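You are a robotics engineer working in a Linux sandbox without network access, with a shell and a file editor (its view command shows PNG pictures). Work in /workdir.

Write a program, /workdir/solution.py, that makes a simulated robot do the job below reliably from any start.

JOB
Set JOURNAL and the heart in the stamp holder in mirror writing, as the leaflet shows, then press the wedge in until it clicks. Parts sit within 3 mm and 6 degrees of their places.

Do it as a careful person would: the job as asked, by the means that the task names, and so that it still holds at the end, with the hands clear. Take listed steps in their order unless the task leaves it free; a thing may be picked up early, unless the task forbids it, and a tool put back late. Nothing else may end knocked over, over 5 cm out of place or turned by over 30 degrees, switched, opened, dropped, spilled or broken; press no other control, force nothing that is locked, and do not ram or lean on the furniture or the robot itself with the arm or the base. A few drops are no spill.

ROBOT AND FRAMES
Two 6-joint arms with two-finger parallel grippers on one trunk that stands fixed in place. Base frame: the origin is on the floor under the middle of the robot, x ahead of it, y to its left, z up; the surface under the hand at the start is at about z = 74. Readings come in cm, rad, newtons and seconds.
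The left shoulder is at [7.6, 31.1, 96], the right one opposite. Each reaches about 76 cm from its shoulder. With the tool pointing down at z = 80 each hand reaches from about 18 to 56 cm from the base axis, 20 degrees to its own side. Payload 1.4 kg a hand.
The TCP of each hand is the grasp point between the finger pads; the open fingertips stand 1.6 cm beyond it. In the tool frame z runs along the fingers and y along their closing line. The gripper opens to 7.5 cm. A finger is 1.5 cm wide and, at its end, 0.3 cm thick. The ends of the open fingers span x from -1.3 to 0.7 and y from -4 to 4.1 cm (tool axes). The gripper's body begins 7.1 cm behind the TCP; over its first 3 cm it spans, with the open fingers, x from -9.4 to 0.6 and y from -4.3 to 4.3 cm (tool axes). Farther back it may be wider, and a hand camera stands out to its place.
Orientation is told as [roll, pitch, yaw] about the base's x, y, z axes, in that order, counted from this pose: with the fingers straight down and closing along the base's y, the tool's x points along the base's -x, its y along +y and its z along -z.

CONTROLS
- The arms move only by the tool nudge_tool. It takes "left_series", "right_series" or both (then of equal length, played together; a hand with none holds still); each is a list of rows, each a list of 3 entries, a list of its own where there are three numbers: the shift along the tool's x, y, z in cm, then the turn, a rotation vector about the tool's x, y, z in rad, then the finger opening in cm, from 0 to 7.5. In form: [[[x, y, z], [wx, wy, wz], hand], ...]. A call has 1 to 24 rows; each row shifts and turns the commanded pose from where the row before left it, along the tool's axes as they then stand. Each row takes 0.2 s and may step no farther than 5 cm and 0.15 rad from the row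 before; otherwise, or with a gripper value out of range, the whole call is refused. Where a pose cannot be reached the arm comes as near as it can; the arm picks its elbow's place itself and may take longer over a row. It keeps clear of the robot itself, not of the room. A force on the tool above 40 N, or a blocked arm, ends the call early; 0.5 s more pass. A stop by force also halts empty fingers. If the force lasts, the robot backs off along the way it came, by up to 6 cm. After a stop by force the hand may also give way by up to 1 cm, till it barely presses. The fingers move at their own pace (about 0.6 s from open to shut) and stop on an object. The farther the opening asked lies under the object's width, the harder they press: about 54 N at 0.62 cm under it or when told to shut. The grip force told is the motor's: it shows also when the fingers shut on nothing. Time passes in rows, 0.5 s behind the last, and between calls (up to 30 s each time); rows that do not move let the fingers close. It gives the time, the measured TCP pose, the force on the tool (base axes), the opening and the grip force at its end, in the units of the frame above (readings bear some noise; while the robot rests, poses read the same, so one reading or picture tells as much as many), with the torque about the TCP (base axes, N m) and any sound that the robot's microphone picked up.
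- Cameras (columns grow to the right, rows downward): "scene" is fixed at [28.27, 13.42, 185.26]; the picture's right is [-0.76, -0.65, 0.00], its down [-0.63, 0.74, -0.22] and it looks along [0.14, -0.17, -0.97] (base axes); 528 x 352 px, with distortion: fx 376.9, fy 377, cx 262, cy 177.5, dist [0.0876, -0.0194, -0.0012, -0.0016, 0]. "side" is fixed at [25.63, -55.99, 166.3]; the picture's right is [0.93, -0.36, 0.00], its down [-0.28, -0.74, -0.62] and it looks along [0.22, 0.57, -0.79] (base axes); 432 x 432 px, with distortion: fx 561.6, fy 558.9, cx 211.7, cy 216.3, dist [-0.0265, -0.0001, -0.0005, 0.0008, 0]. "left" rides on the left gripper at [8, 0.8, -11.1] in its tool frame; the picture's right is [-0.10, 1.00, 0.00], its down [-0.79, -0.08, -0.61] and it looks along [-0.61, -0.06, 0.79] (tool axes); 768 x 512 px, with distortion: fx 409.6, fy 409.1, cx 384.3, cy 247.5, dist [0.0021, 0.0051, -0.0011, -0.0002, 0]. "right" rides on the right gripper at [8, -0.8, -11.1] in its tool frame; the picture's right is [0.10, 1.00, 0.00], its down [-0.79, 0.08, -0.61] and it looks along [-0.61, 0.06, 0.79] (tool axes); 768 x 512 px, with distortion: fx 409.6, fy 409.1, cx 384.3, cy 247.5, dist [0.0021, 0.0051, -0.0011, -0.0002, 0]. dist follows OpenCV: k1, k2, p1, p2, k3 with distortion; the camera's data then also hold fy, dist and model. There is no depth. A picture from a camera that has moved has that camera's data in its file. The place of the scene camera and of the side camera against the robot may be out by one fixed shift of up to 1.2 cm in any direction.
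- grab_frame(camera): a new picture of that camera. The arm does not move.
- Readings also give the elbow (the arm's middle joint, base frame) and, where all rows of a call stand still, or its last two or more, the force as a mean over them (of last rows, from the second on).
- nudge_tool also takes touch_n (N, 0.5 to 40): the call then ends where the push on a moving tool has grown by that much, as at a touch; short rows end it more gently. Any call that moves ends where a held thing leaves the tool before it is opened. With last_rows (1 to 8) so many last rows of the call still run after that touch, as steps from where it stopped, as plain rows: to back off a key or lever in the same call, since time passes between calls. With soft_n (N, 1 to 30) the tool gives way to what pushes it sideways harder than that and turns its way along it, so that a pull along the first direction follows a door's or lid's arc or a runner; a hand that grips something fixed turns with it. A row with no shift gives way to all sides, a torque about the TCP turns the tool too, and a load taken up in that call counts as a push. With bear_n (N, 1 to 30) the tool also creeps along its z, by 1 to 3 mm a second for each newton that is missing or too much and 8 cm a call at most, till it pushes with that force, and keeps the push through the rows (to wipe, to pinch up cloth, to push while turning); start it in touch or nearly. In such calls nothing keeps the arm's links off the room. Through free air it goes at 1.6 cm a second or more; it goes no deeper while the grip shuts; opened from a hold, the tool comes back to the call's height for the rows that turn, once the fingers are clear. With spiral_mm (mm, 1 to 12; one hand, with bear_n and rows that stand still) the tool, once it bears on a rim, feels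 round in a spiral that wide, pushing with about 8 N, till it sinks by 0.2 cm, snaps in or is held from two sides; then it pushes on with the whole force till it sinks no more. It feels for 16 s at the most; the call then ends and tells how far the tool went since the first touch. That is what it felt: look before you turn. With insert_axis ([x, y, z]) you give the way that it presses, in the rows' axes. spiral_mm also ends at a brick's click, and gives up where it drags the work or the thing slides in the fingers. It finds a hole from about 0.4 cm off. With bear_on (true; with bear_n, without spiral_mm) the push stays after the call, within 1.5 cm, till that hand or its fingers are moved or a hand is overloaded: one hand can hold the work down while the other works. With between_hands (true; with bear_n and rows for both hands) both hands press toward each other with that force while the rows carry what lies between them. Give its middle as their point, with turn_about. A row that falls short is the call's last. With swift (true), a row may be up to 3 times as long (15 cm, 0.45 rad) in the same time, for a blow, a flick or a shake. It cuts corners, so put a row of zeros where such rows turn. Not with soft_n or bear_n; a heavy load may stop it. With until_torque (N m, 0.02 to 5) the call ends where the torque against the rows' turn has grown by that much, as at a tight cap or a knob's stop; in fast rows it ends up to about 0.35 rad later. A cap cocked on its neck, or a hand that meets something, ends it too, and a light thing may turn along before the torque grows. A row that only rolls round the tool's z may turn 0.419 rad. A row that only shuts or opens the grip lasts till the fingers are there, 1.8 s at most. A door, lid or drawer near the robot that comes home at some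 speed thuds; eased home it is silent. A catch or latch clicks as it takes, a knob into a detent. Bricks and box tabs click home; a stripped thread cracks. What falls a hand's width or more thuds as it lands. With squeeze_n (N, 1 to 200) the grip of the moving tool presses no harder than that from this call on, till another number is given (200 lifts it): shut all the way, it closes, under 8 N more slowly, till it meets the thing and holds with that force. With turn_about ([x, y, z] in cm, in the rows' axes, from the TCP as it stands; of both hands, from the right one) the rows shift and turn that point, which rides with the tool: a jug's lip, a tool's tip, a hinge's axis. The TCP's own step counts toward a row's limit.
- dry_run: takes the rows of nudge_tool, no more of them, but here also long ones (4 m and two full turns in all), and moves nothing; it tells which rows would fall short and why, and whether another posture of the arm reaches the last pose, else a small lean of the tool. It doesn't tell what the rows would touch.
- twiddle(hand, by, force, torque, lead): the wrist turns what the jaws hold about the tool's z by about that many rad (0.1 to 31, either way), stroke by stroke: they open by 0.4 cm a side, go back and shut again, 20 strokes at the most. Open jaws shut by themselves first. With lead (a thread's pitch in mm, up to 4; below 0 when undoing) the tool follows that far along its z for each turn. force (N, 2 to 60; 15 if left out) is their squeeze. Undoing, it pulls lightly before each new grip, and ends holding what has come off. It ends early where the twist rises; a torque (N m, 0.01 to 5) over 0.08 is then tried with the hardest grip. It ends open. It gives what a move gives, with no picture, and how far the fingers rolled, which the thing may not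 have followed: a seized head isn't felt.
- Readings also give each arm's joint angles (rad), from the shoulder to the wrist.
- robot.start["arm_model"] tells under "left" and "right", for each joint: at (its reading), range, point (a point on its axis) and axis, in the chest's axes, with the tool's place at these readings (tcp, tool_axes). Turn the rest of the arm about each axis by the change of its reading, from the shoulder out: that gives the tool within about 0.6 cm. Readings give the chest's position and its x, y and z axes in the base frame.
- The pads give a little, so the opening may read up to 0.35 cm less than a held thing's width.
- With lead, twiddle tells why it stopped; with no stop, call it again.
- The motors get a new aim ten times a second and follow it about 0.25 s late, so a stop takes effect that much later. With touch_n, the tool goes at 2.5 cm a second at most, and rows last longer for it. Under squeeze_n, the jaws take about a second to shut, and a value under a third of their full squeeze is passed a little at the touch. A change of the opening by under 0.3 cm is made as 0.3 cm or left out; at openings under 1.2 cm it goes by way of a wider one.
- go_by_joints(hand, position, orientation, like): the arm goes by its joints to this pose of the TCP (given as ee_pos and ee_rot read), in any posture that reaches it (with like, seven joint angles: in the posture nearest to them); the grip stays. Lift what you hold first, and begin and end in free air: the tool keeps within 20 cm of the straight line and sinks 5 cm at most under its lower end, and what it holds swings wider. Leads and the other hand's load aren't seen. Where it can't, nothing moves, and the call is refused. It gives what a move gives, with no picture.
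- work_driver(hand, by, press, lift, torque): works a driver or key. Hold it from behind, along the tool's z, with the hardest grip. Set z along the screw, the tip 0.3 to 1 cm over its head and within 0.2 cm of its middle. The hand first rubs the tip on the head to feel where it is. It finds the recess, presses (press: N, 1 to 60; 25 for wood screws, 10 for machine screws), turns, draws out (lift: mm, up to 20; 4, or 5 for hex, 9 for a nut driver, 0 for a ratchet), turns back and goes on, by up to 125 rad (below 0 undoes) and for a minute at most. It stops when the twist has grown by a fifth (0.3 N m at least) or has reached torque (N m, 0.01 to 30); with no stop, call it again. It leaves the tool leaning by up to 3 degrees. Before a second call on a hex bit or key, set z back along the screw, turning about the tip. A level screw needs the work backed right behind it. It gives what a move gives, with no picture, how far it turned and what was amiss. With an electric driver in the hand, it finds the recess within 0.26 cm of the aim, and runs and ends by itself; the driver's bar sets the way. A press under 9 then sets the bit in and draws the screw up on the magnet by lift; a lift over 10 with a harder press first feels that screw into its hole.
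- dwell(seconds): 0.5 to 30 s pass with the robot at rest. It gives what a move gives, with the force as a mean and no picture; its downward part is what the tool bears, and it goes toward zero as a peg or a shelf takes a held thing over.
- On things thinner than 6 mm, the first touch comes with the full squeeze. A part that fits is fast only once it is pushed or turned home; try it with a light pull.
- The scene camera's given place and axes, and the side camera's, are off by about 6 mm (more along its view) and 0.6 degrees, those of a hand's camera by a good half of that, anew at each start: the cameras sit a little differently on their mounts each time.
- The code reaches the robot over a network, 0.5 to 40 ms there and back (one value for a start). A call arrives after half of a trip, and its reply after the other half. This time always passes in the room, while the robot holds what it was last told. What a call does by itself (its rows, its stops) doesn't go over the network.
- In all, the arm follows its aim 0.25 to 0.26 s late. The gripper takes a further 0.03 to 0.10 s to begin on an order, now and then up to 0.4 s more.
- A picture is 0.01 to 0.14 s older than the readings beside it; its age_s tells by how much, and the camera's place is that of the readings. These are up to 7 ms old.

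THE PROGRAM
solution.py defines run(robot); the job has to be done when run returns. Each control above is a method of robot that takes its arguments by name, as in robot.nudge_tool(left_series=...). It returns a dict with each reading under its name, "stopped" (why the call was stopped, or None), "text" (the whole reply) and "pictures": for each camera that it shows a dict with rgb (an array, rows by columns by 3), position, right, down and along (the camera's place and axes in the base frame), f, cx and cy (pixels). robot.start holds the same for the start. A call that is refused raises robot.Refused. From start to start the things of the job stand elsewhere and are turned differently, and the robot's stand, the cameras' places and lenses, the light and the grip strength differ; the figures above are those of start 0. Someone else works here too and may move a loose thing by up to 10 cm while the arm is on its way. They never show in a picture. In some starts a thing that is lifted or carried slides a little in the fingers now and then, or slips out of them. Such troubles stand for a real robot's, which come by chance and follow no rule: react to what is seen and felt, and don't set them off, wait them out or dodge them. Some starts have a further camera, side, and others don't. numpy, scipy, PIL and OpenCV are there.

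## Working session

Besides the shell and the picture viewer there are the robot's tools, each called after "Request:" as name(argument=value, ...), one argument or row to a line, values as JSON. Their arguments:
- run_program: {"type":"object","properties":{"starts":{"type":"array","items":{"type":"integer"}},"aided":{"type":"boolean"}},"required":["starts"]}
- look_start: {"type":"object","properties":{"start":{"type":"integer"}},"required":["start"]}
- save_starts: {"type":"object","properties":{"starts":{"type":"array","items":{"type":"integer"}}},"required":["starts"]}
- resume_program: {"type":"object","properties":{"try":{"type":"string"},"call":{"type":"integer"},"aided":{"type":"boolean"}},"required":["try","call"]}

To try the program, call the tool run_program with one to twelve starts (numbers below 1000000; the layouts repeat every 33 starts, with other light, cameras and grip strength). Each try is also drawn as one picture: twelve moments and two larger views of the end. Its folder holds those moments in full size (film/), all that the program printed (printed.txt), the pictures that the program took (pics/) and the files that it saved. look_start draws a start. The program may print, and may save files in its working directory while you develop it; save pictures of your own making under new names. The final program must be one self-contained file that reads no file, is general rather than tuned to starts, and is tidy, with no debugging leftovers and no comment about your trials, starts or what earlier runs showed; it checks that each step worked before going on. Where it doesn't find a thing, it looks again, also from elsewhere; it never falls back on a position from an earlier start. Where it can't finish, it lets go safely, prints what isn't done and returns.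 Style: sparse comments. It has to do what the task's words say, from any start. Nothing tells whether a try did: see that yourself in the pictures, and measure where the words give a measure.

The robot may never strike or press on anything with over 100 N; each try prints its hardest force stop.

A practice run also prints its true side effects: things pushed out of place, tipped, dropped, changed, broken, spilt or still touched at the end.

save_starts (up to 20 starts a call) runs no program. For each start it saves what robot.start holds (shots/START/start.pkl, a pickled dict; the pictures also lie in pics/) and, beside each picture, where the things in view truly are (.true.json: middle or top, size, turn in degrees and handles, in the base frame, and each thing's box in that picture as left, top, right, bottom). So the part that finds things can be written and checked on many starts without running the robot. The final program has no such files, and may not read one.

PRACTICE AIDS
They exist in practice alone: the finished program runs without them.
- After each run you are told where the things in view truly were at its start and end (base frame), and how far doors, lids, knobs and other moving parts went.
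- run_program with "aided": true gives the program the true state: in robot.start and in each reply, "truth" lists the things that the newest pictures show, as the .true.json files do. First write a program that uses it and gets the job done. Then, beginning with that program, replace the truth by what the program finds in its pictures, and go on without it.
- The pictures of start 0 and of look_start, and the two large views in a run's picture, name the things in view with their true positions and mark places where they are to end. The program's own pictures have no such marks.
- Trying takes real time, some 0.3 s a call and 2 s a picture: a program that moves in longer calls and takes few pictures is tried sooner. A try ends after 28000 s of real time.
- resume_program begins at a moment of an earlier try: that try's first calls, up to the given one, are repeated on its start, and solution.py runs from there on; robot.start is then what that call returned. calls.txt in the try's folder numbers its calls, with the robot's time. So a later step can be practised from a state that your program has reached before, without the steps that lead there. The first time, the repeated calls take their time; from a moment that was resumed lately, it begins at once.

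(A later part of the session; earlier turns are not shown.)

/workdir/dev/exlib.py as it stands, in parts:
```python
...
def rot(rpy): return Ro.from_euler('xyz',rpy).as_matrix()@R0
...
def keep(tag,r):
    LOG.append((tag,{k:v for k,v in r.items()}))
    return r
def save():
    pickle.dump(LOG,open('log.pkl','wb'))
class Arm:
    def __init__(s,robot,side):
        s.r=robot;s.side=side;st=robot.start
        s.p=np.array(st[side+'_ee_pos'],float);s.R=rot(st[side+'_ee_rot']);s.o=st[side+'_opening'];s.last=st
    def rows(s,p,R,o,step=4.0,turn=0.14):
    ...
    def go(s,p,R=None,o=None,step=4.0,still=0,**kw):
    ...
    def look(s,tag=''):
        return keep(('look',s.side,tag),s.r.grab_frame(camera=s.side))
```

Request:
run_program(
  starts=[0],
  aided=true,
)

```text
start 0: the program ran to its end; ended at 26 s after 31 calls; force stops 0; side effects: none; picture: runs/004_start0/film.png
truly, at the start (base frame, cm): stamp holder middle [67.7, 3.2, 75.0], turned -88.0 degrees; letter j block middle [57.5, 17.7, 75.6], turned -53.0 degrees; letter o block middle [52.7, 14.1, 75.6], turned -53.0 degrees; letter u block middle [45.1, -17.8, 75.6], turned -56.0 degrees; letter r block middle [50.1, -14.4, 75.6], turned -56.0 degrees; letter n block middle [49.4, 18.5, 75.6], turned -53.0 degrees; letter a block middle [50.8, 26.5, 75.6], turned -53.0 degrees; letter l block middle [46.1, 22.9, 75.6], turned -53.0 degrees; heart block middle [48.2, -22.3, 75.6], turned -56.0 degrees; locking wedge middle [51.2, -26.9, 75.5], turned -56.0 degrees; white type tray middle [50.6, -20.7, 74.4], turned -56.0 degrees; letter t block middle [56.2, -23.5, 75.6], turned -56.0 degrees; letter s block middle [53.1, -19.0, 75.6], turned -56.0 degrees; letter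 e block middle [54.2, 22.1, 75.6], turned -53.0 degrees; grey type tray middle [51.8, 20.3, 74.4], turned -53.0 degrees
truly, at the end (base frame, cm): stamp holder middle [67.7, 3.2, 75.0], turned -88.0 degrees; letter j block middle [57.5, 17.7, 75.6], turned -53.0 degrees; letter o block middle [52.7, 14.1, 75.6], turned -53.0 degrees; letter u block middle [45.1, -17.8, 75.6], turned -56.0 degrees; letter r block middle [50.1, -14.4, 75.6], turned -56.0 degrees; letter n block middle [49.4, 18.5, 75.6], turned -53.0 degrees; letter a block middle [50.8, 26.5, 75.6], turned -53.0 degrees; letter l block middle [46.1, 22.9, 75.6], turned -53.0 degrees; heart block middle [48.2, -22.3, 75.6], turned -56.0 degrees; locking wedge middle [51.2, -26.9, 75.5], turned -56.0 degrees; letter t block middle [56.2, -23.5, 75.6], turned -56.0 degrees; white type tray middle [50.6, -20.7, 74.4], turned -56.0 degrees; letter s block middle [53.1, -19.0, 75.6], turned -56.0 degrees; letter e block middle [54.2, 22.1, 75.6], turned -53.0 degrees; grey type tray middle [51.8, 20.3, 74.4], turned -53.0 degrees; leaflet middle [87.3, 14.9, 87.3], turned -87.0 degrees
.01, 0.04, -0.02]
right_opening: 7.5
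right_grasp_force: 0.1
right_joint angles: [-0.555, 0.094, 0.0, 1.815, 1.225, 1.583, -0.553]
right_elbow: [9.79, -32.3, 122.29]
left joints allow a turn about the tool's z of: [2.443, -1.745]
chest position: [-0.0, 0.01, 96.01]
chest axes: [[1.0, 0.0, 0.0], [0.0, 1.0, 0.0], [0.0, 0.0, 1.0]]
dict_keys(['stopped', 'text', 'time_s', 'left_ee_pos', 'left_ee_rot', 'left_wrist_force', 'left_moment', 'left_opening', 'left_grasp_force', 'left_joint angles', 'left_elbow', 'right_ee_pos', 'right_ee_rot', 'right_wrist_force', 'right_moment', 'right_opening', 'right_grasp_force', 'right_joint angles', 'right_elbow', "left joints allow a turn about the tool's z of", 'chest position', 'chest axes', 'truth', 'pictures']) 1.0001707077026367
taken
dict_keys(['stopped', 'text', 'taken', 'truth', 'pictures']) 1.724318504333496
left t 3.8 cmd [55.  8. 92.] err [-2.14  1.89  0.85] [-0.   2.4  2.8] F [-1.4, 1.6, 0.7] o 7.5 None []
left t 4.6 cmd [62.  4. 92.] err [-9.13  5.89  0.86] [-0.   2.4  2.8] F [-0.9, 0.2, 0.3] o 7.5 None []
left t 5.4 cmd [66. -6. 90.] err [-13.15  15.79   2.82] [-0.   2.4  2.7] F [-1.2, 1.1, 1.6] o 7.5 None []
left t 6.5 cmd [65.7  3.2 84. ] err [-13.62  11.96   5.36] [-0.8 -5.4 -4.9] F [1.0, -0.5, 0.0] o 7.5 None []
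left t 7.3 cmd [67.7  3.2 80. ] err [-15.13  11.85   7.8 ] [-0.8 -5.2 -4.9] F [-0.9, 0.1, 0.2] o 7.5 None []
left t 10.1 cmd [67.7  3.2 80. ] err [-15.19  11.9    7.11] [-0.8 -4.8 -4.1] F [5.2, -2.5, 1.3] o 7.5 None []
left t 12.1 cmd [67.7  3.2 87. ] err [-15.52  11.85   3.52] [  1.5  -5.8 -51.9] F [7.4, -3.6, 0.1] o 7.5 None []
left t 14.0 cmd [49.4 18.5 87.6] err [ 3.14 20.35  2.95] [  1.2  -5.  -51.3] F [7.5, 0.8, 1.0] o 7.5 None []
left t 15.0 cmd [49.4 18.5 80.6] err [ 3.89 20.46  3.53] [  1.6  -5.7 -51.3] F [0.6, 0.7, 2.9] o 7.5 None []
left t 16.6 cmd [49.4 18.5 80.6] err [ 3.92 20.53  3.37] [  1.6  -5.8 -51.4] F [0.3, -0.7, -0.4] o 3.04 None []
left t 18.1 cmd [49.4 18.5 80.6] err [ 3.84 20.55  3.4 ] [  1.3  -5.7 -51.4] F [-1.6, 0.8, -0.2] o 1.86 None []
left t 19.7 cmd [49.4 18.5 80.6] err [ 3.89 20.52  3.41] [  1.3  -5.8 -51.4] F [0.2, -0.3, 0.4] o 0.0 None []
right t 22.1 cmd [ 48.2 -22.3  87.6] err [ 0.1  -0.12  0.14] [ 0.  -0.4  0.1] F [-7.7, -1.4, -0.7] o 7.5 None []
right t 23.3 cmd [ 51.2 -26.9  80.5] err [-0.02  0.19  0.13] [-0.1 -0.1  0.1] F [-5.3, -0.1, 1.2] o 7.5 None []
right t 26.2 cmd [ 51.2 -26.9  80.5] err [ 0.03 -0.14 -0.38] [ 0.1  0.5 -0.3] F [-4.3, -0.3, -0.7] o 7.5 None []
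```

```bash
cd /workdir; ls runs/004_start0 runs/004_start0/pics | head -70 | tr '\n' ' '; head -c 900 runs/004_start0/printed.txt; head -c 900 runs/004_start0/calls.txt; python -c "
import pickle
L=pickle.load(open('runs/004_start0/log.pkl','rb'))
print(L[3][1]['text'])
print([t for t in L[4][1]['truth'] if t['name']=='leaflet'])
"
```

```text
runs/004_start0: calls.txt film film.png log.pkl pics printed.txt solution.py  runs/004_start0/pics: 000_left.json 000_left.png 000_right.json 000_right.png 000_scene.json 000_scene.png 000_side.json 000_side.png 002_left.json 002_left.png 004_left.json 004_left.png 006_left.json 006_left.png 009_left.json 009_left.png 011_left.json 011_left.png 013_left.json 013_left.png 015_left.json 015_left.png 019_left.json 019_left.png 021_left.json 021_left.png 023_left.json 023_left.png 026_left.json 026_left.png 028_left.json 028_left.png 030_right.json 030_right.png 033_right.json 033_right.png 035_right.json 035_right.png left t 2.2 cmd [40. 20. 96.] err [-0.13  0.05  0.39] [ 0.  -0.1  0. ] F [-5.3, 2.2, -3.2] o 7.5 None []
time_s: 2.2
left_ee_pos: [39.87, 20.05, 96.39]
left_ee_rot: [0.0, -0.002, 0.0]
left_wrist_force: [-5.3, 2.2, -3.2]
left_moment: [-0.05, -0.06, -0.04]
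left_opening: 7.5
left_grasp_force: 0.1
left_joint angles: [0.255, 0.485, 0.0, 1.283, 1.372, 1.571, 0.255]
left_elbow: [19.9, 26.38, 119.29]
right_ee_pos: [26.8, -45.83, 95.8]
right_ee_rot: [-0.014, 0.0, 0.0]
right_wrist_force: [-0.9, -0.4, -0.1]
right_moment: [-0.01, 0.04, -0.02]
right_opening: 7.5
right_grasp_force: 0.1
right_joint angles: [-0.555, 0.094, 0.0, 1.815, 1.225, 1.583, -0.553]
right_elbow: [9.79, -32.3, 122.29]
left joints allow a turn about the tool's z of: [2.443, -1.745]
chest position: [-0.0, 0.01, 96.01]
chest axes: [[1.0, 0.0, 0.0], [0.0, 1.0, 0.0], [0.0, 0.0, 1.0]]
dict_keys(['stopped', 'text', 'time_s', 'left_ee_pos'1 2.2 s nudge_tool
2 2.2 s grab_frame
3 3.8 s nudge_tool
4 3.9 s grab_frame
5 4.6 s nudge_tool
6 4.6 s grab_frame
7 5.4 s nudge_tool
8 5.4 s grab_frame
9 6.5 s nudge_tool
10 6.6 s grab_frame
11 7.3 s nudge_tool
12 7.3 s grab_frame
13 10.1 s nudge_tool
14 10.1 s grab_frame
15 12.1 s nudge_tool
16 14.0 s nudge_tool
17 14.0 s grab_frame
18 15.0 s nudge_tool
19 15.0 s grab_frame
20 16.6 s nudge_tool
21 16.6 s grab_frame
22 18.1 s nudge_tool
23 18.2 s grab_frame
24 19.7 s nudge_tool
25 19.7 s grab_frame
26 22.1 s nudge_tool
27 22.1 s grab_frame
28 23.3 s nudge_tool
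29 23.3 s grab_frame
30 26.2 s nudge_tool
31 26.3 s grab_frame
time_s: 3.8
left_ee_pos: [52.86, 9.89, 92.85]
left_ee_rot: [-0.012, -0.26, -0.248]
left_wrist_force: [-1.4, 1.6, 0.7]
left_moment: [0.01, -0.04, 0.0]
left_opening: 7.5
left_grasp_force: 0.1
left_joint angles: [0.401, 1.121, 0.0, 0.295, 1.466, 1.597, 0.148]
left_elbow: [29.71, 19.91, 107.51]
left hand out of reach, approached as far as the arm can: row 5 (row 5: joint 4 at its end (1 is at the shoulder); short by 3.0 cm and 0.052 rad)
right_ee_pos: [26.79, -45.83, 95.8]
right_ee_rot: [-0.014, 0.0, 0.0]
right_wrist_force: [-0.2, 0.4, 0.0]
right_moment: [-0.01, 0.0, 0.0]
right_opening: 7.5
right_grasp_force: 0.0
right_joint angles: [-0.555, 0.094, 0.0, 1.815, 1.225, 1.583, -0.553]
right_elbow: [9.79, -32.3, 122.29]
left joints allow a turn about the tool's z of: [0.349, -0.175]
chest position: [-0.0, 0.01, 96.01]
chest axes: [[1.0, 0.0, 0.0], [0.0, 1.0, 0.0], [0.0, 0.0, 1.0]]
[{'name': 'leaflet', 'centre': [87.3, 14.9, 87.3], 'size': [42.0, 19.3, 26.5], 'yaw': -87.0, 'tilt': 0, 'foot_top_z': [74.0, 100.5]}]
```

View /workdir/runs/004_start0/film.png

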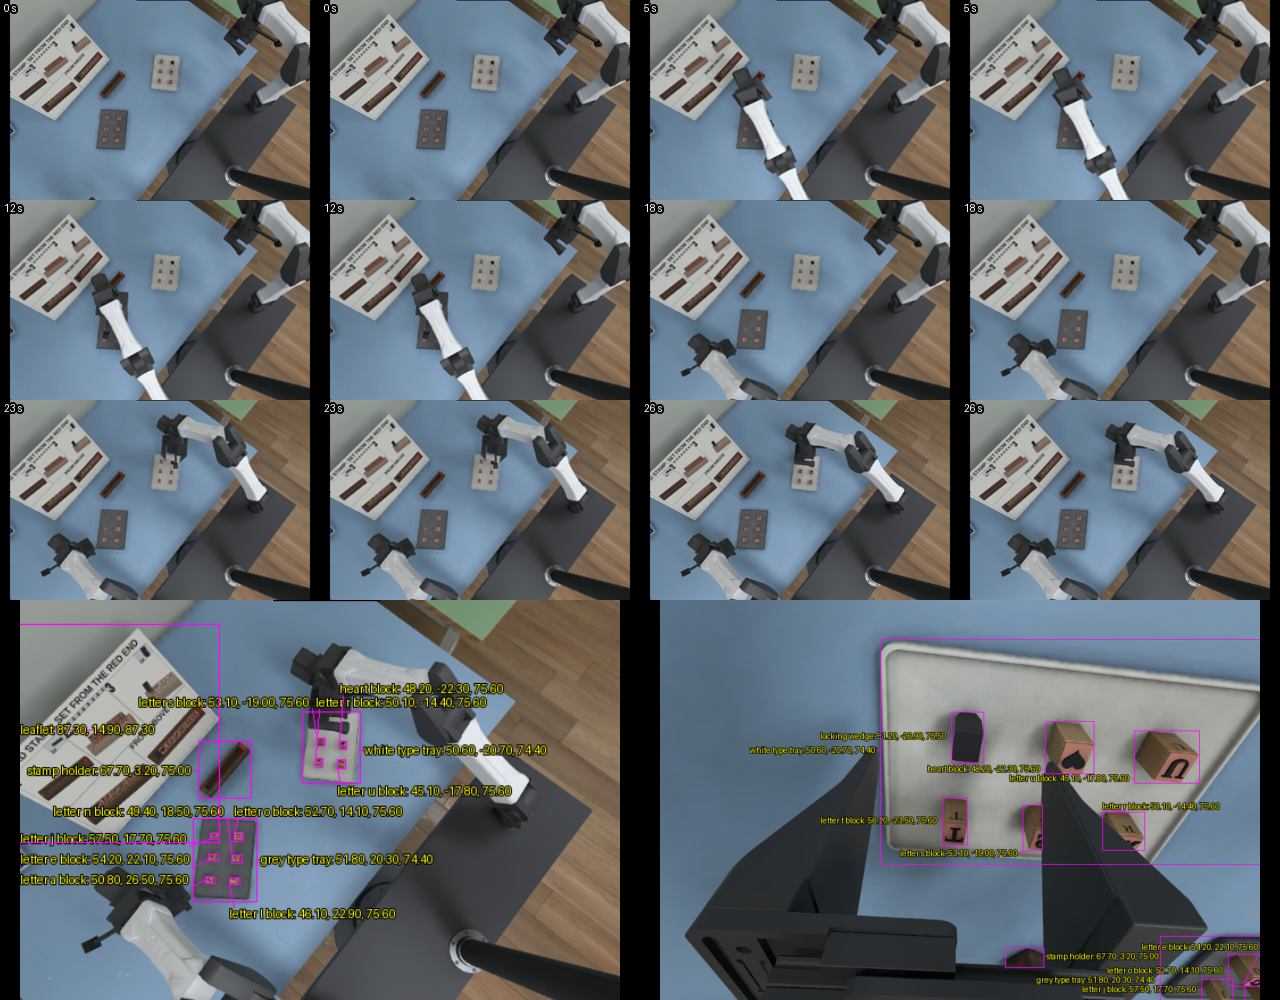

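```bash
cd /workdir; cat > dev/mont.py <<'E'
import sys,cv2,numpy as np
out,cols,scale=sys.argv[1],int(sys.argv[2]),float(sys.argv[3])
ims=[]
for f in sys.argv[4:]:
    crop=None
    if ':' in f: f,c=f.split(':');crop=list(map(int,c.split(',')))
    im=cv2.imread(f)
    if crop: im=im[crop[1]:crop[3],crop[0]:crop[2]]
    im=cv2.resize(im,None,fx=scale,fy=scale,interpolation=cv2.INTER_CUBIC if scale>1 else cv2.INTER_AREA)
    cv2.putText(im,f.split('/')[-1][:-4],(4,14),0,0.5,(0,255,255),1);ims.append(im)
h=max(i.shape[0] for i in ims);w=max(i.shape[1] for i in ims)
rows=(len(ims)+cols-1)//cols
M=np.zeros((rows*h,cols*w,3),np.uint8)
for k,i in enumerate(ims): M[k//cols*h:k//cols*h+i.shape[0],k%cols*w:k%cols*w+i.shape[1]]=i
cv2.imwrite(out,M)
E
P=runs/004_start0/pics; python dev/mont.py tmp/a.png 2 1 $P/004_left.png $P/030_right.png $P/033_right.png $P/035_right.png $P/026_left.png $P/028_left.png
```

```text
(no output)
```

View /workdir/tmp/a.png

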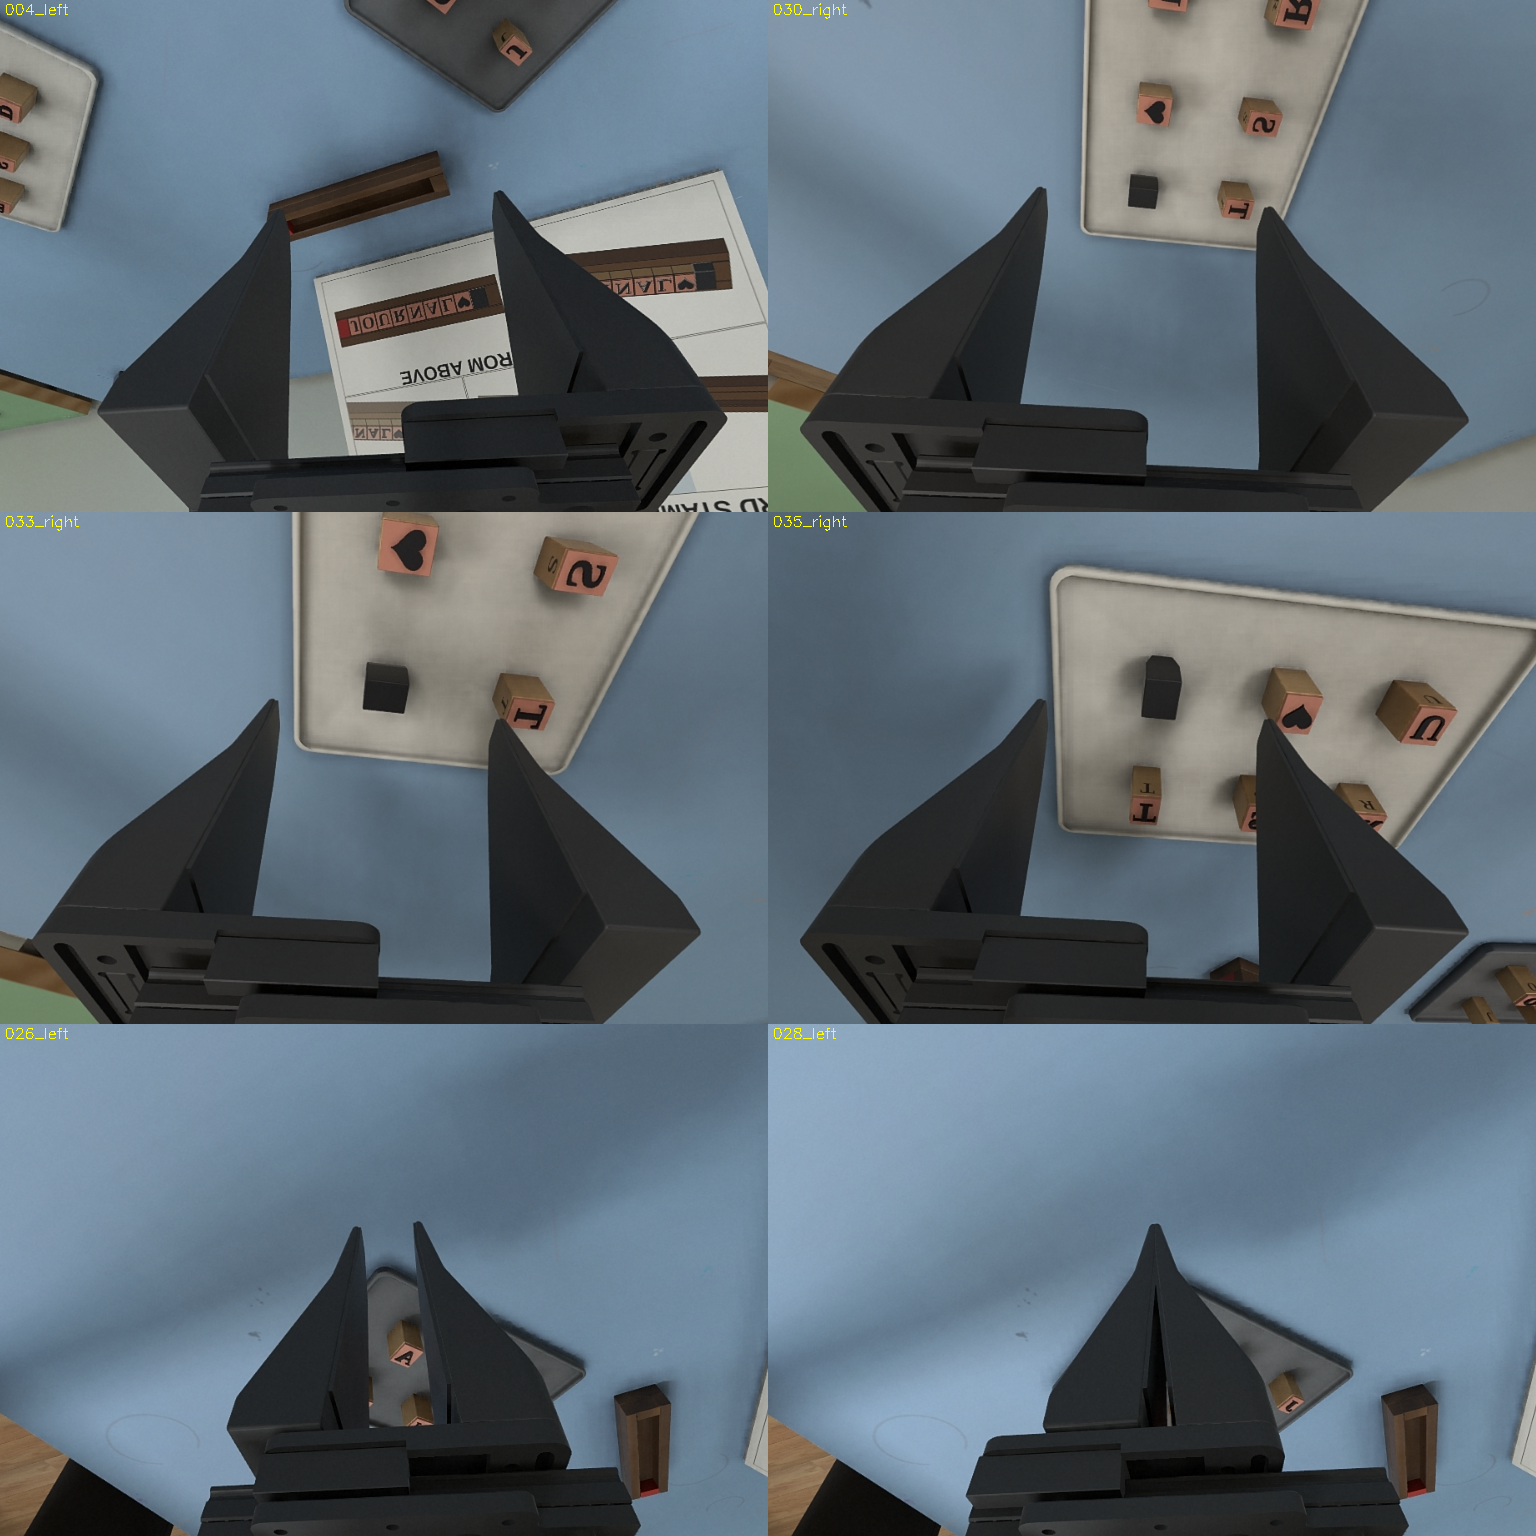

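```bash
cd /workdir; cat > dev/kin.py <<'E'
import numpy as np
from scipy.spatial.transform import Rotation as Ro
def rv(w):
    a=np.linalg.norm(w)
    if a<1e-12: return np.eye(3)
    k=np.asarray(w)/a;K=np.array([[0,-k[2],k[1]],[k[2],0,-k[0]],[-k[1],k[0],0]])
    return np.eye(3)+np.sin(a)*K+(1-np.cos(a))*K@K
class Kin:
    def __init__(s,st,side):
        m=st['arm_model'][side];s.i=[0,1,3,4,5,6]
        s.at=np.array(m['at'])[s.i];s.rng=np.array(m['range'])[s.i]
        c=np.array(st['chest position'])
        s.pt=np.array(m['point'])[s.i]+c;s.ax=np.array(m['axis'])[s.i];s.ax/=np.linalg.norm(s.ax,axis=1)[:,None]
        s.tcp=np.array(m['tcp'])+c;s.R=Ro.from_matrix(np.array(m['tool_axes']).T).as_matrix()
    def fk(s,q,full=False):
        R=np.eye(3);t=np.zeros(3);P=[];A=[]
        for k in range(6):
            P.append(R@s.pt[k]+t);A.append(R@s.ax[k])
            r=rv(s.ax[k]*(q[k]-s.at[k]));t=t+R@(s.pt[k]-r@s.pt[k]);R=R@r
        p=R@s.tcp+t
        if full: return p,R@s.R,np.array(P),np.array(A)
        return p,R@s.R
    def ik(s,p,R,q=None):
        if q is None:
            az=np.arctan2(p[1]-s.pt[0][1],p[0]-s.pt[0][0]);sg=s.ax[0][2]
            yaw=np.arctan2(-R[0,1],R[1,1]);d=(yaw-az+np.pi)%(2*np.pi)-np.pi
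            q=np.array([az*sg,0.7,1.1,1.2,1.57,np.clip(-d*sg,-2,2)])
        q=np.array(q,float)
        for it in range(40):
            a,B,P,A=s.fk(q,True)
            e=np.r_[p-a,20*Ro.from_matrix(R@B.T).as_rotvec()]
            if np.linalg.norm(e)<0.02: break
            J=np.vstack([np.cross(A,a-P).T,20*A.T])
            dq=np.linalg.solve(J.T@J+0.5*np.eye(6),J.T@e)
            q=np.clip(q+dq*min(1,0.4/np.abs(dq).max()),s.rng[:,0],s.rng[:,1])
        return q,np.linalg.norm(e)
E
cat > dev/a3.py <<'E'
import sys;sys.path.insert(0,'dev')
from kin import *
from exlib import rot
import pickle
st=pickle.load(open('shots/0/start.pkl','rb'))
K=Kin(st,'left')
p,R,P,A=K.fk(np.array([0,0,np.pi/2,0,np.pi/2,0]),True);print(np.round(p,2),np.round(R,2),np.round(P,2),np.round(A,2),sep='\n')
for z in (76.5,78,80,83,86,90):
    out=[]
    for tilt in (0,10,20,30,40,50,60):
        ok=[r for r in np.arange(8,80,.5) if K.ik(np.array([6+r,30,z]),rot([0,-np.radians(tilt),0]))[1]<0.05]
        out.append((float(ok[0]),float(ok[-1])))
    print(z,out)
for tilt in (-30,0,30):
  for side in ('left','right'):
    K=Kin(st,side);print(side,np.round(K.ik(np.array([45,30 if side=='left' else -30,78]),rot([0,-np.radians(tilt),1.0]))[0],2))
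E
python dev/a3.py
```

```text
[ 56.52  30.   124.02]
[[ 0.  0.  1.]
 [-0.  1. -0.]
 [-1. -0.  0.]]
[[  6.    30.01  91.92]
 [  8.01  30.01  96.01]
 [  8.    30.01 122.41]
 [ 32.5   30.01 128.41]
 [ 39.89  30.   132.36]
 [ 43.43  30.01 128.42]]
[[ 0.  0. -1.]
 [ 0.  1.  0.]
 [ 0.  1.  0.]
 [ 0.  1.  0.]
 [-0.  0.  1.]
 [-1.  0. -0.]]
76.5 [(8.0, 49.0), (9.0, 53.0), (13.5, 57.5), (18.0, 61.5), (22.5, 65.5), (26.5, 69.0), (31.0, 72.0)]
78 [(8.0, 48.5), (8.0, 53.0), (12.0, 57.0), (17.5, 61.5), (22.0, 65.5), (26.5, 69.0), (29.0, 72.0)]
80 [(8.0, 48.5), (8.0, 52.5), (9.0, 57.0), (15.0, 61.0), (21.0, 65.5), (26.0, 69.0), (29.5, 72.0)]
83 [(8.0, 48.0), (8.0, 52.0), (8.0, 56.5), (8.0, 60.5), (12.0, 65.0), (24.0, 68.5), (29.0, 72.0)]
86 [(8.0, 47.0), (8.0, 51.0), (8.0, 55.5), (8.0, 60.0), (11.0, 64.5), (15.5, 68.5), (27.0, 71.5)]
90 [(8.0, 45.0), (8.0, 50.0), (8.0, 54.5), (8.0, 59.0), (8.5, 63.0), (13.5, 67.5), (18.0, 71.0)]
left [-0.22  1.16  1.05  1.33  1.21  0.71]
right [ 0.22  1.16  1.04  1.33  1.93 -0.71]
left [-0.09  0.75  1.61  0.78  1.57  0.91]
right [ 0.09  0.75  1.61  0.78  1.57 -0.91]
left [0.1  0.56 1.98 0.35 2.03 1.04]
right [-0.1   0.56  1.98  0.35  1.11 -1.04]
```

```bash
cd /workdir; cat > dev/ex2.py <<'E'
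def run(robot):
    T={t['name']:t for t in robot.start['truth']}
    keep(('start',),robot.start)
    L=Arm(robot,'left');Rr=Arm(robot,'right')
    H=T['stamp holder'];h=np.array(H['centre']);y=np.radians(H['yaw']);ax=np.array([np.cos(y),np.sin(y),0])
    L.go(h+[-4,4,16],rot([0,0,y]));L.look('holder')
    L.go(h+[0,0,9],rot([0,0,y]));L.look('holder')
    L.go(h+[0,0,6]-5*ax,rot([0,0,y]));L.look('holder')
    L.go(h+[0,0,6]+4*ax,rot([0,0,y]));L.look('holder')
    L.go(h+[0,0,6],rot([0,0,y-np.pi/2]));L.look('holder')
    L.go(h+[-1,3,5],rot([0,0,y-np.pi/2]));L.look('holder')
    L.go(h+[0,0,6],rot([0,0,y]));L.look('holder')
    for d in ([.1,0,0],)*6+([-.1,0,0],)*8+([0,.1,0],)*6+([0,-.1,0],)*8+([0,0,.1],)*6+([0,0,-.1],)*8:
        L.go(L.p+d);L.look('fine')
    L.go(h+[0,0,1.3],rot([0,0,y]),6);L.look('grip')
    L.go(L.p,None,0,still=3);L.look('grip')
    L.go(h+[0,0,6]);L.look('grip')
    r=robot.dwell(seconds=1);print(r['left_wrist_force'])
    L.go([30,0,81],rot([0,0,-1.5]));L.look('grip')
    L.go([30,0,76.0],step=1,touch_n=10);L.look('grip')
    L.go(L.p,None,7,still=3);L.look('grip')
    L.go([30,0,86]);L.look('grip')
    save()
E
cat dev/exlib.py dev/ex2.py > solution.py
```

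```text
(no output)
```

Request:
run_program(
  starts=[23],
  aided=true,
)

```text
start 23: the program crashed; ended at 0 s after 1 calls; force stops 0; side effects: none; picture: runs/005_start23/film.png
truly, at the start (base frame, cm): stamp holder middle [40.6, 0.0, 75.0], turned 21.0 degrees; letter j block middle [48.6, 19.5, 75.6], turned -78.0 degrees; letter o block middle [42.7, 18.3, 75.6], turned -78.0 degrees; letter u block middle [46.3, -22.3, 75.6], turned -77.0 degrees; letter r block middle [52.2, -20.9, 75.6], turned -77.0 degrees; letter n block middle [41.6, 23.7, 75.6], turned -78.0 degrees; letter a block middle [46.4, 30.3, 75.6], turned -78.0 degrees; letter l block middle [40.5, 29.1, 75.6], turned -78.0 degrees; heart block middle [47.6, -27.6, 75.6], turned -77.0 degrees; locking wedge middle [48.9, -33.0, 75.5], turned -77.0 degrees; grey type tray middle [44.5, 24.3, 74.4], turned -78.0 degrees; letter e block middle [47.5, 24.9, 75.6], turned -78.0 degrees; letter t block middle [54.7, -31.6, 75.6], turned -77.0 degrees; white type tray middle [50.5, -26.9, 74.4], turned -77.0 degrees; letter s block middle [53.4, -26.2, 75.6], turned -77.0 degrees
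truly, at the end (base frame, cm): stamp holder middle [40.6, 0.0, 75.0], turned 21.0 degrees; letter j block middle [48.6, 19.5, 75.6], turned -78.0 degrees; letter o block middle [42.7, 18.3, 75.6], turned -78.0 degrees; letter u block middle [46.3, -22.3, 75.6], turned -77.0 degrees; letter r block middle [52.2, -20.9, 75.6], turned -77.0 degrees; letter n block middle [41.6, 23.7, 75.6], turned -78.0 degrees; letter a block middle [46.4, 30.3, 75.6], turned -78.0 degrees; letter l block middle [40.5, 29.1, 75.6], turned -78.0 degrees; heart block middle [47.6, -27.6, 75.6], turned -77.0 degrees; locking wedge middle [48.9, -33.0, 75.5], turned -77.0 degrees; grey type tray middle [44.5, 24.3, 74.4], turned -78.0 degrees; letter e block middle [47.5, 24.9, 75.6], turned -78.0 degrees; letter t block middle [54.7, -31.6, 75.6], turned -77.0 degrees; white type tray middle [50.5, -26.9, 74.4], turned -77.0 degrees; letter s block middle [53.4, -26.2, 75.6], turned -77.0 degrees
Traceback (most recent call last):
  File "solution.py", line 39, in run
    L.go(h+[-4,4,16],rot([0,0,y]));L.look('holder')
    ~~~~^^^^^^^^^^^^^^^^^^^^^^^^^^
  File "solution.py", line 26, in go
    r=s.r.nudge_tool(**{s.side+'_series':rows[i:i+24]},**kw)
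Refused: 7.51 is not a number from 0 to 7.5
```

```bash
cd /workdir; sed -i "s/s.o=st\[side+'_opening'\]/s.o=min(7.5,st[side+'_opening'])/" dev/exlib.py; cat dev/exlib.py dev/ex2.py > solution.py
```

```text
(no output)
```

Request:
run_program(
  starts=[23],
  aided=true,
)

```text
start 23: the program ran to its end; ended at 59 s after 113 calls; force stops 0; side effects: none; picture: runs/006_start23/film.png
truly, at the start (base frame, cm): stamp holder middle [40.6, 0.0, 75.0], turned 21.0 degrees; letter j block middle [48.6, 19.5, 75.6], turned -78.0 degrees; letter o block middle [42.7, 18.3, 75.6], turned -78.0 degrees; letter u block middle [46.3, -22.3, 75.6], turned -77.0 degrees; letter r block middle [52.2, -20.9, 75.6], turned -77.0 degrees; letter n block middle [41.6, 23.7, 75.6], turned -78.0 degrees; letter a block middle [46.4, 30.3, 75.6], turned -78.0 degrees; letter l block middle [40.5, 29.1, 75.6], turned -78.0 degrees; heart block middle [47.6, -27.6, 75.6], turned -77.0 degrees; locking wedge middle [48.9, -33.0, 75.5], turned -77.0 degrees; grey type tray middle [44.5, 24.3, 74.4], turned -78.0 degrees; letter e block middle [47.5, 24.9, 75.6], turned -78.0 degrees; letter t block middle [54.7, -31.6, 75.6], turned -77.0 degrees; white type tray middle [50.5, -26.9, 74.4], turned -77.0 degrees; letter s block middle [53.4, -26.2, 75.6], turned -77.0 degrees
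truly, at the end (base frame, cm): stamp holder middle [30.8, 2.3, 75.0], turned -85.0 degrees; letter j block middle [48.6, 19.5, 75.6], turned -78.0 degrees; letter o block middle [42.7, 18.3, 75.6], turned -78.0 degrees; letter u block middle [46.3, -22.3, 75.6], turned -77.0 degrees; letter r block middle [52.2, -20.9, 75.6], turned -77.0 degrees; letter n block middle [41.6, 23.7, 75.6], turned -78.0 degrees; letter a block middle [46.4, 30.3, 75.6], turned -78.0 degrees; letter l block middle [40.5, 29.1, 75.6], turned -78.0 degrees; heart block middle [47.6, -27.6, 75.6], turned -77.0 degrees; locking wedge middle [48.9, -33.0, 75.5], turned -77.0 degrees; grey type tray middle [44.5, 24.3, 74.4], turned -78.0 degrees; letter e block middle [47.5, 24.9, 75.6], turned -78.0 degrees; white type tray middle [50.5, -26.9, 74.4], turned -77.0 degrees; letter s block middle [53.4, -26.2, 75.6], turned -77.0 degrees; letter t block middle [54.7, -31.6, 75.6], turned -77.0 degrees
   0.  -0.1] F [-0.7, 1.5, 0.6] o 7.51 None []
left t 33.5 cmd [40.4 -0.1 81. ] err [0.13 0.2  0.07] [-0.1 -0.1  0. ] F [-1.4, 1.5, 0.3] o 7.51 None []
left t 34.4 cmd [40.4 -0.2 81. ] err [0.32 0.19 0.17] [-0.3 -0.4  0.1] F [5.2, -4.2, -0.6] o 7.51 None []
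left t 35.2 cmd [40.4 -0.2 81.1] err [0.24 0.17 0.03] [-0.2 -0.3  0. ] F [-0.6, 1.0, -0.9] o 7.51 None []
left t 35.9 cmd [40.4 -0.2 81.2] err [0.19 0.18 0.  ] [-0.2 -0.3  0. ] F [3.0, -2.2, -0.5] o 7.51 None []
left t 36.7 cmd [40.4 -0.2 81.3] err [ 0.16  0.23 -0.09] [-0.2 -0.2  0. ] F [4.3, -4.3, -0.9] o 7.51 None []
left t 37.5 cmd [40.4 -0.2 81.4] err [ 0.12  0.19 -0.21] [-0.1 -0.1 -0. ] F [0.7, -2.1, 0.0] o 7.51 None []
left t 38.2 cmd [40.4 -0.2 81.5] err [ 0.03  0.25 -0.24] [ 0.1  0.1 -0. ] F [-2.1, 0.4, -0.6] o 7.51 None []
left t 39.0 cmd [40.4 -0.2 81.6] err [ 0.06  0.2  -0.23] [ 0.1  0.1 -0. ] F [-0.7, 1.6, -0.3] o 7.51 None []
left t 39.7 cmd [40.4 -0.2 81.5] err [ 0.07  0.19 -0.14] [ 0.1  0.1 -0. ] F [-0.5, 0.3, -0.7] o 7.51 None []
left t 40.5 cmd [40.4 -0.2 81.4] err [ 0.12  0.15 -0.05] [-0.1 -0.1  0. ] F [7.4, -5.9, -0.4] o 7.51 None []
left t 41.3 cmd [40.4 -0.2 81.3] err [0.1  0.15 0.  ] [0. 0. 0.] F [-3.1, 2.8, 1.2] o 7.51 None []
left t 42.0 cmd [40.4 -0.2 81.2] err [0.1  0.14 0.11] [-0.1 -0.   0. ] F [0.9, 0.1, 0.4] o 7.51 None []
left t 42.8 cmd [40.4 -0.2 81.1] err [0.14 0.11 0.19] [-0.1 -0.2  0. ] F [0.6, -1.1, 0.2] o 7.51 None []
left t 43.5 cmd [40.4 -0.2 81. ] err [0.07 0.15 0.09] [-0.1 -0.   0. ] F [0.2, -0.3, 0.0] o 7.51 None []
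left t 44.3 cmd [40.4 -0.2 80.9] err [0.1  0.13 0.17] [-0.1 -0.2  0. ] F [1.1, -1.5, 0.3] o 7.51 None []
left t 45.1 cmd [40.4 -0.2 80.8] err [0.08 0.16 0.15] [-0.1 -0.   0. ] F [-1.7, 1.2, -0.6] o 7.51 None []
left t 46.0 cmd [40.6  0.  76.3] err [0.01 0.08 0.34] [-0.3 -0.3  0.1] F [-0.3, -1.6, 1.5] o 6.0 None []
left t 47.6 cmd [40.6  0.  76.3] err [0.01 0.04 0.3 ] [-0.4 -0.3  0.1] F [0.5, -1.0, 0.6] o 3.54 None []
left t 48.5 cmd [40.6  0.  81. ] err [-0.28  0.27 -0.59] [0.1 0.3 0.1] F [-0.8, 0.6, -2.9] o 3.54 None []
[-0.8, 0.3, -0.8]
left t 53.4 cmd [30.  0. 81.] err [-0.02  0.07 -0.36] [0.3 0.4 0.6] F [2.3, -3.7, -1.0] o 3.54 None []
left t 56.0 cmd [30.  0. 76.] err [ 0.11 -0.23  0.58] [-0.7 -0.2  0.5] F [-0.3, 0.0, 3.4] o 3.54 None []
left t 57.6 cmd [30.  0. 76.] err [-0.04 -0.02  0.23] [-0.1  0.2  0.2] F [0.8, -0.1, 0.2] o 7.02 None []
left t 58.7 cmd [30.  0. 86.] err [-0.2  -0.01 -0.32] [ 0.3  0.4 -0.1] F [-1.5, 4.5, -0.7] o 7.02 None []
```

```bash
cd /workdir; P=runs/006_start23/pics; F=($(ls $P/*left.png)); echo ${#F[@]}; python dev/mont.py tmp/a.png 2 1 ${F[2]} ${F[4]} ${F[5]} ${F[6]} ${F[51]} ${F[54]}; sed -n 8,35p runs/006_start23/printed.txt | cut -c 13-75
```

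```text
57
cmd [40.7  0.  81. ] err [-0.16  0.07 -0.42] [ 0.2  0.3 -0.4] F
cmd [40.8  0.  81. ] err [-0.16  0.12 -0.39] [ 0.2  0.1 -0.3] F
cmd [40.9  0.  81. ] err [-0.19  0.06 -0.24] [ 0.1  0.  -0.3] F
cmd [41.  0. 81.] err [-0.13 -0.06 -0.05] [-0.2 -0.2 -0.3] F [-
cmd [41.1  0.  81. ] err [-0.07 -0.01  0.01] [-0.2 -0.3 -0.2] F
cmd [41.2  0.  81. ] err [-0.   -0.05  0.08] [-0.2 -0.3 -0.1] F
cmd [41.1  0.  81. ] err [ 0.12 -0.07  0.07] [-0.3 -0.4 -0.1] F
cmd [41.  0. 81.] err [ 0.09  0.01 -0.01] [-0.1 -0.1 -0.1] F [3
cmd [40.9  0.  81. ] err [ 0.02  0.09 -0.17] [ 0.2  0.2 -0.1] F
cmd [40.8  0.  81. ] err [-0.1   0.06 -0.24] [ 0.2  0.3 -0.3] F
cmd [40.7  0.  81. ] err [-0.04  0.22 -0.26] [ 0.3  0.4 -0.2] F
cmd [40.6  0.  81. ] err [-0.04  0.18 -0.27] [ 0.3  0.4 -0.3] F
cmd [40.5  0.  81. ] err [ 0.01  0.23 -0.36] [ 0.3  0.4 -0.1] F
cmd [40.4  0.  81. ] err [-0.03  0.18 -0.41] [ 0.4  0.5 -0.1] F
cmd [40.4  0.1 81. ] err [ 0.01  0.13 -0.39] [0.3 0.4 0. ] F [2
cmd [40.4  0.2 81. ] err [ 0.06  0.12 -0.32] [0.3 0.3 0. ] F [2
cmd [40.4  0.3 81. ] err [ 0.07  0.08 -0.36] [0.3 0.4 0.1] F [2
cmd [40.4  0.4 81. ] err [-0.04 -0.03 -0.3 ] [0.2 0.3 0.1] F [7
cmd [40.4  0.5 81. ] err [-0.06  0.04 -0.39] [0.4 0.5 0.1] F [3
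cmd [40.4  0.6 81. ] err [-0.06 -0.06 -0.39] [0.4 0.5 0.1] F [2
cmd [40.4  0.5 81. ] err [-0.08  0.04 -0.4 ] [0.4 0.5 0.1] F [2
cmd [40.4  0.4 81. ] err [-0.03  0.07 -0.35] [0.3 0.3 0.1] F [-
cmd [40.4  0.3 81. ] err [-0.04  0.14 -0.34] [0.3 0.3 0. ] F [-
cmd [40.4  0.2 81. ] err [-0.12  0.09 -0.3 ] [ 0.2  0.3 -0.1] F
cmd [40.4  0.1 81. ] err [ 0.05  0.15 -0.14] [ 0.1  0.1 -0.1] F
cmd [40.4  0.  81. ] err [ 0.11  0.21 -0.04] [ 0.   0.  -0.1] F
cmd [40.4 -0.1 81. ] err [0.13 0.2  0.07] [-0.1 -0.1  0. ] F [-
cmd [40.4 -0.2 81. ] err [0.32 0.19 0.17] [-0.3 -0.4  0.1] F [5
```

View /workdir/tmp/a.png

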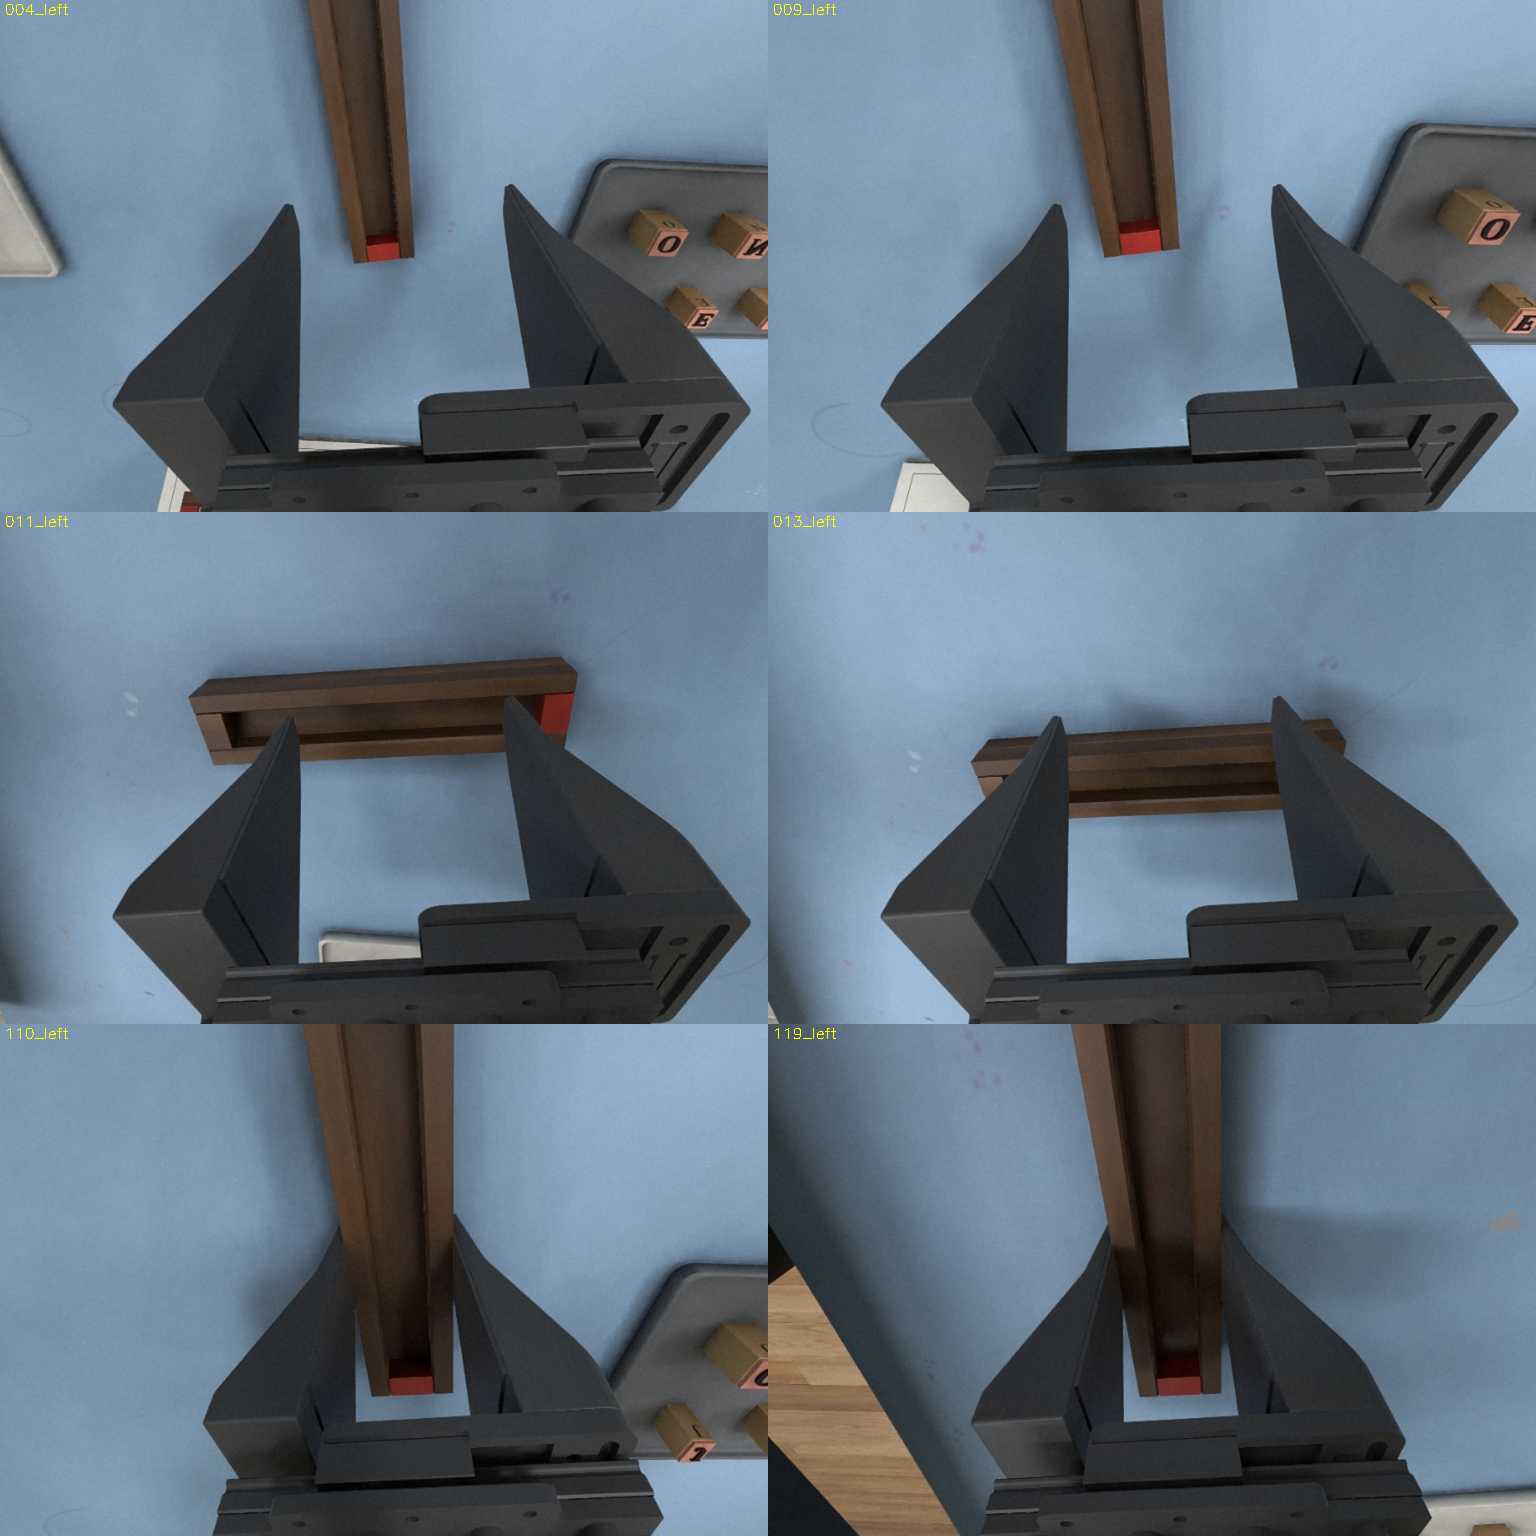

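```bash
cd /workdir; P=runs/006_start23/pics; Q=runs/004_start0/pics; python dev/mont.py tmp/a.png 3 3.5 $P/011_left.png:180,130,320,270 $P/011_left.png:460,130,600,270 $P/009_left.png:310,150,450,290 $Q/035_right.png:330,110,470,250  $Q/035_right.png:570,130,710,270 $Q/033_right.png:500,0,640,140; cat $P/000_left.json $P/000_right.json; python - <<'E'
import pickle,numpy as np,sys
sys.path.insert(0,'dev')
from exlib import rot
for s in (0,1,2,3,23):
    d=pickle.load(open(f'shots/{s}/start.pkl','rb'))
    for side in ('left','right'):
        R=rot(d[side+'_ee_rot']);c=d['pictures'][side]
        print(s,side,np.round(R.T@(c['position']-d[side+'_ee_pos']),2),np.round(R.T@c['right'],3),np.round(R.T@c['along'],3),c['f'],c['cx'],c['cy'])
E
```

```text
{"position": [17.94, 46.62, 110.44], "right": [0.0992, 0.9949, 0.0175], "down": [0.7877, -0.0893, 0.6095], "along": [0.6081, -0.0466, -0.7926], "f": 409.6, "cx": 384.3, "cy": 247.5, "fy": 409.1, "dist": [0.0021, 0.0051, -0.0011, -0.0002, 0], "model": "radial", "age_s": 0.014}{"position": [18.24, -47.01, 109.45], "right": [-0.0959, 0.9953, -0.0127], "down": [0.7901, 0.0838, 0.6073], "along": [0.6055, 0.0482, -0.7944], "f": 409.6, "cx": 384.3, "cy": 247.5, "fy": 409.1, "dist": [0.0021, 0.0051, -0.0011, -0.0002, 0], "model": "radial", "age_s": 0.037}0 left [  8.09   0.87 -11.  ] [-0.097  0.995  0.   ] [-0.608 -0.059  0.791] 409.6 384.3 247.5
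0 right [  8.1   -0.84 -11.02] [0.096 0.995 0.   ] [-0.609  0.059  0.791] 409.6 384.3 247.5
1 left [  8.08   0.86 -10.98] [-0.097  0.995  0.001] [-0.609 -0.061  0.791] 409.6 384.3 247.5
1 right [  8.11  -0.8  -11.02] [0.097 0.995 0.001] [-0.61   0.059  0.79 ] 409.6 384.3 247.5
2 left [  7.94   0.68 -10.98] [-0.099  0.995 -0.001] [-0.611 -0.06   0.789] 409.6 384.3 247.5
2 right [  7.99  -0.72 -10.99] [0.096 0.995 0.   ] [-0.611  0.059  0.79 ] 409.6 384.3 247.5
3 left [  7.91   0.88 -10.97] [-0.097  0.995 -0.   ] [-0.608 -0.059  0.792] 409.6 384.3 247.5
3 right [  8.07  -0.69 -10.96] [ 0.098  0.995 -0.001] [-0.609  0.061  0.791] 409.6 384.3 247.5
23 left [  8.1    0.63 -10.96] [-0.097  0.995 -0.001] [-0.608 -0.059  0.792] 409.6 384.3 247.5
23 right [  7.94  -0.84 -10.98] [ 0.098  0.995 -0.001] [-0.609  0.06   0.791] 409.6 384.3 247.5
```

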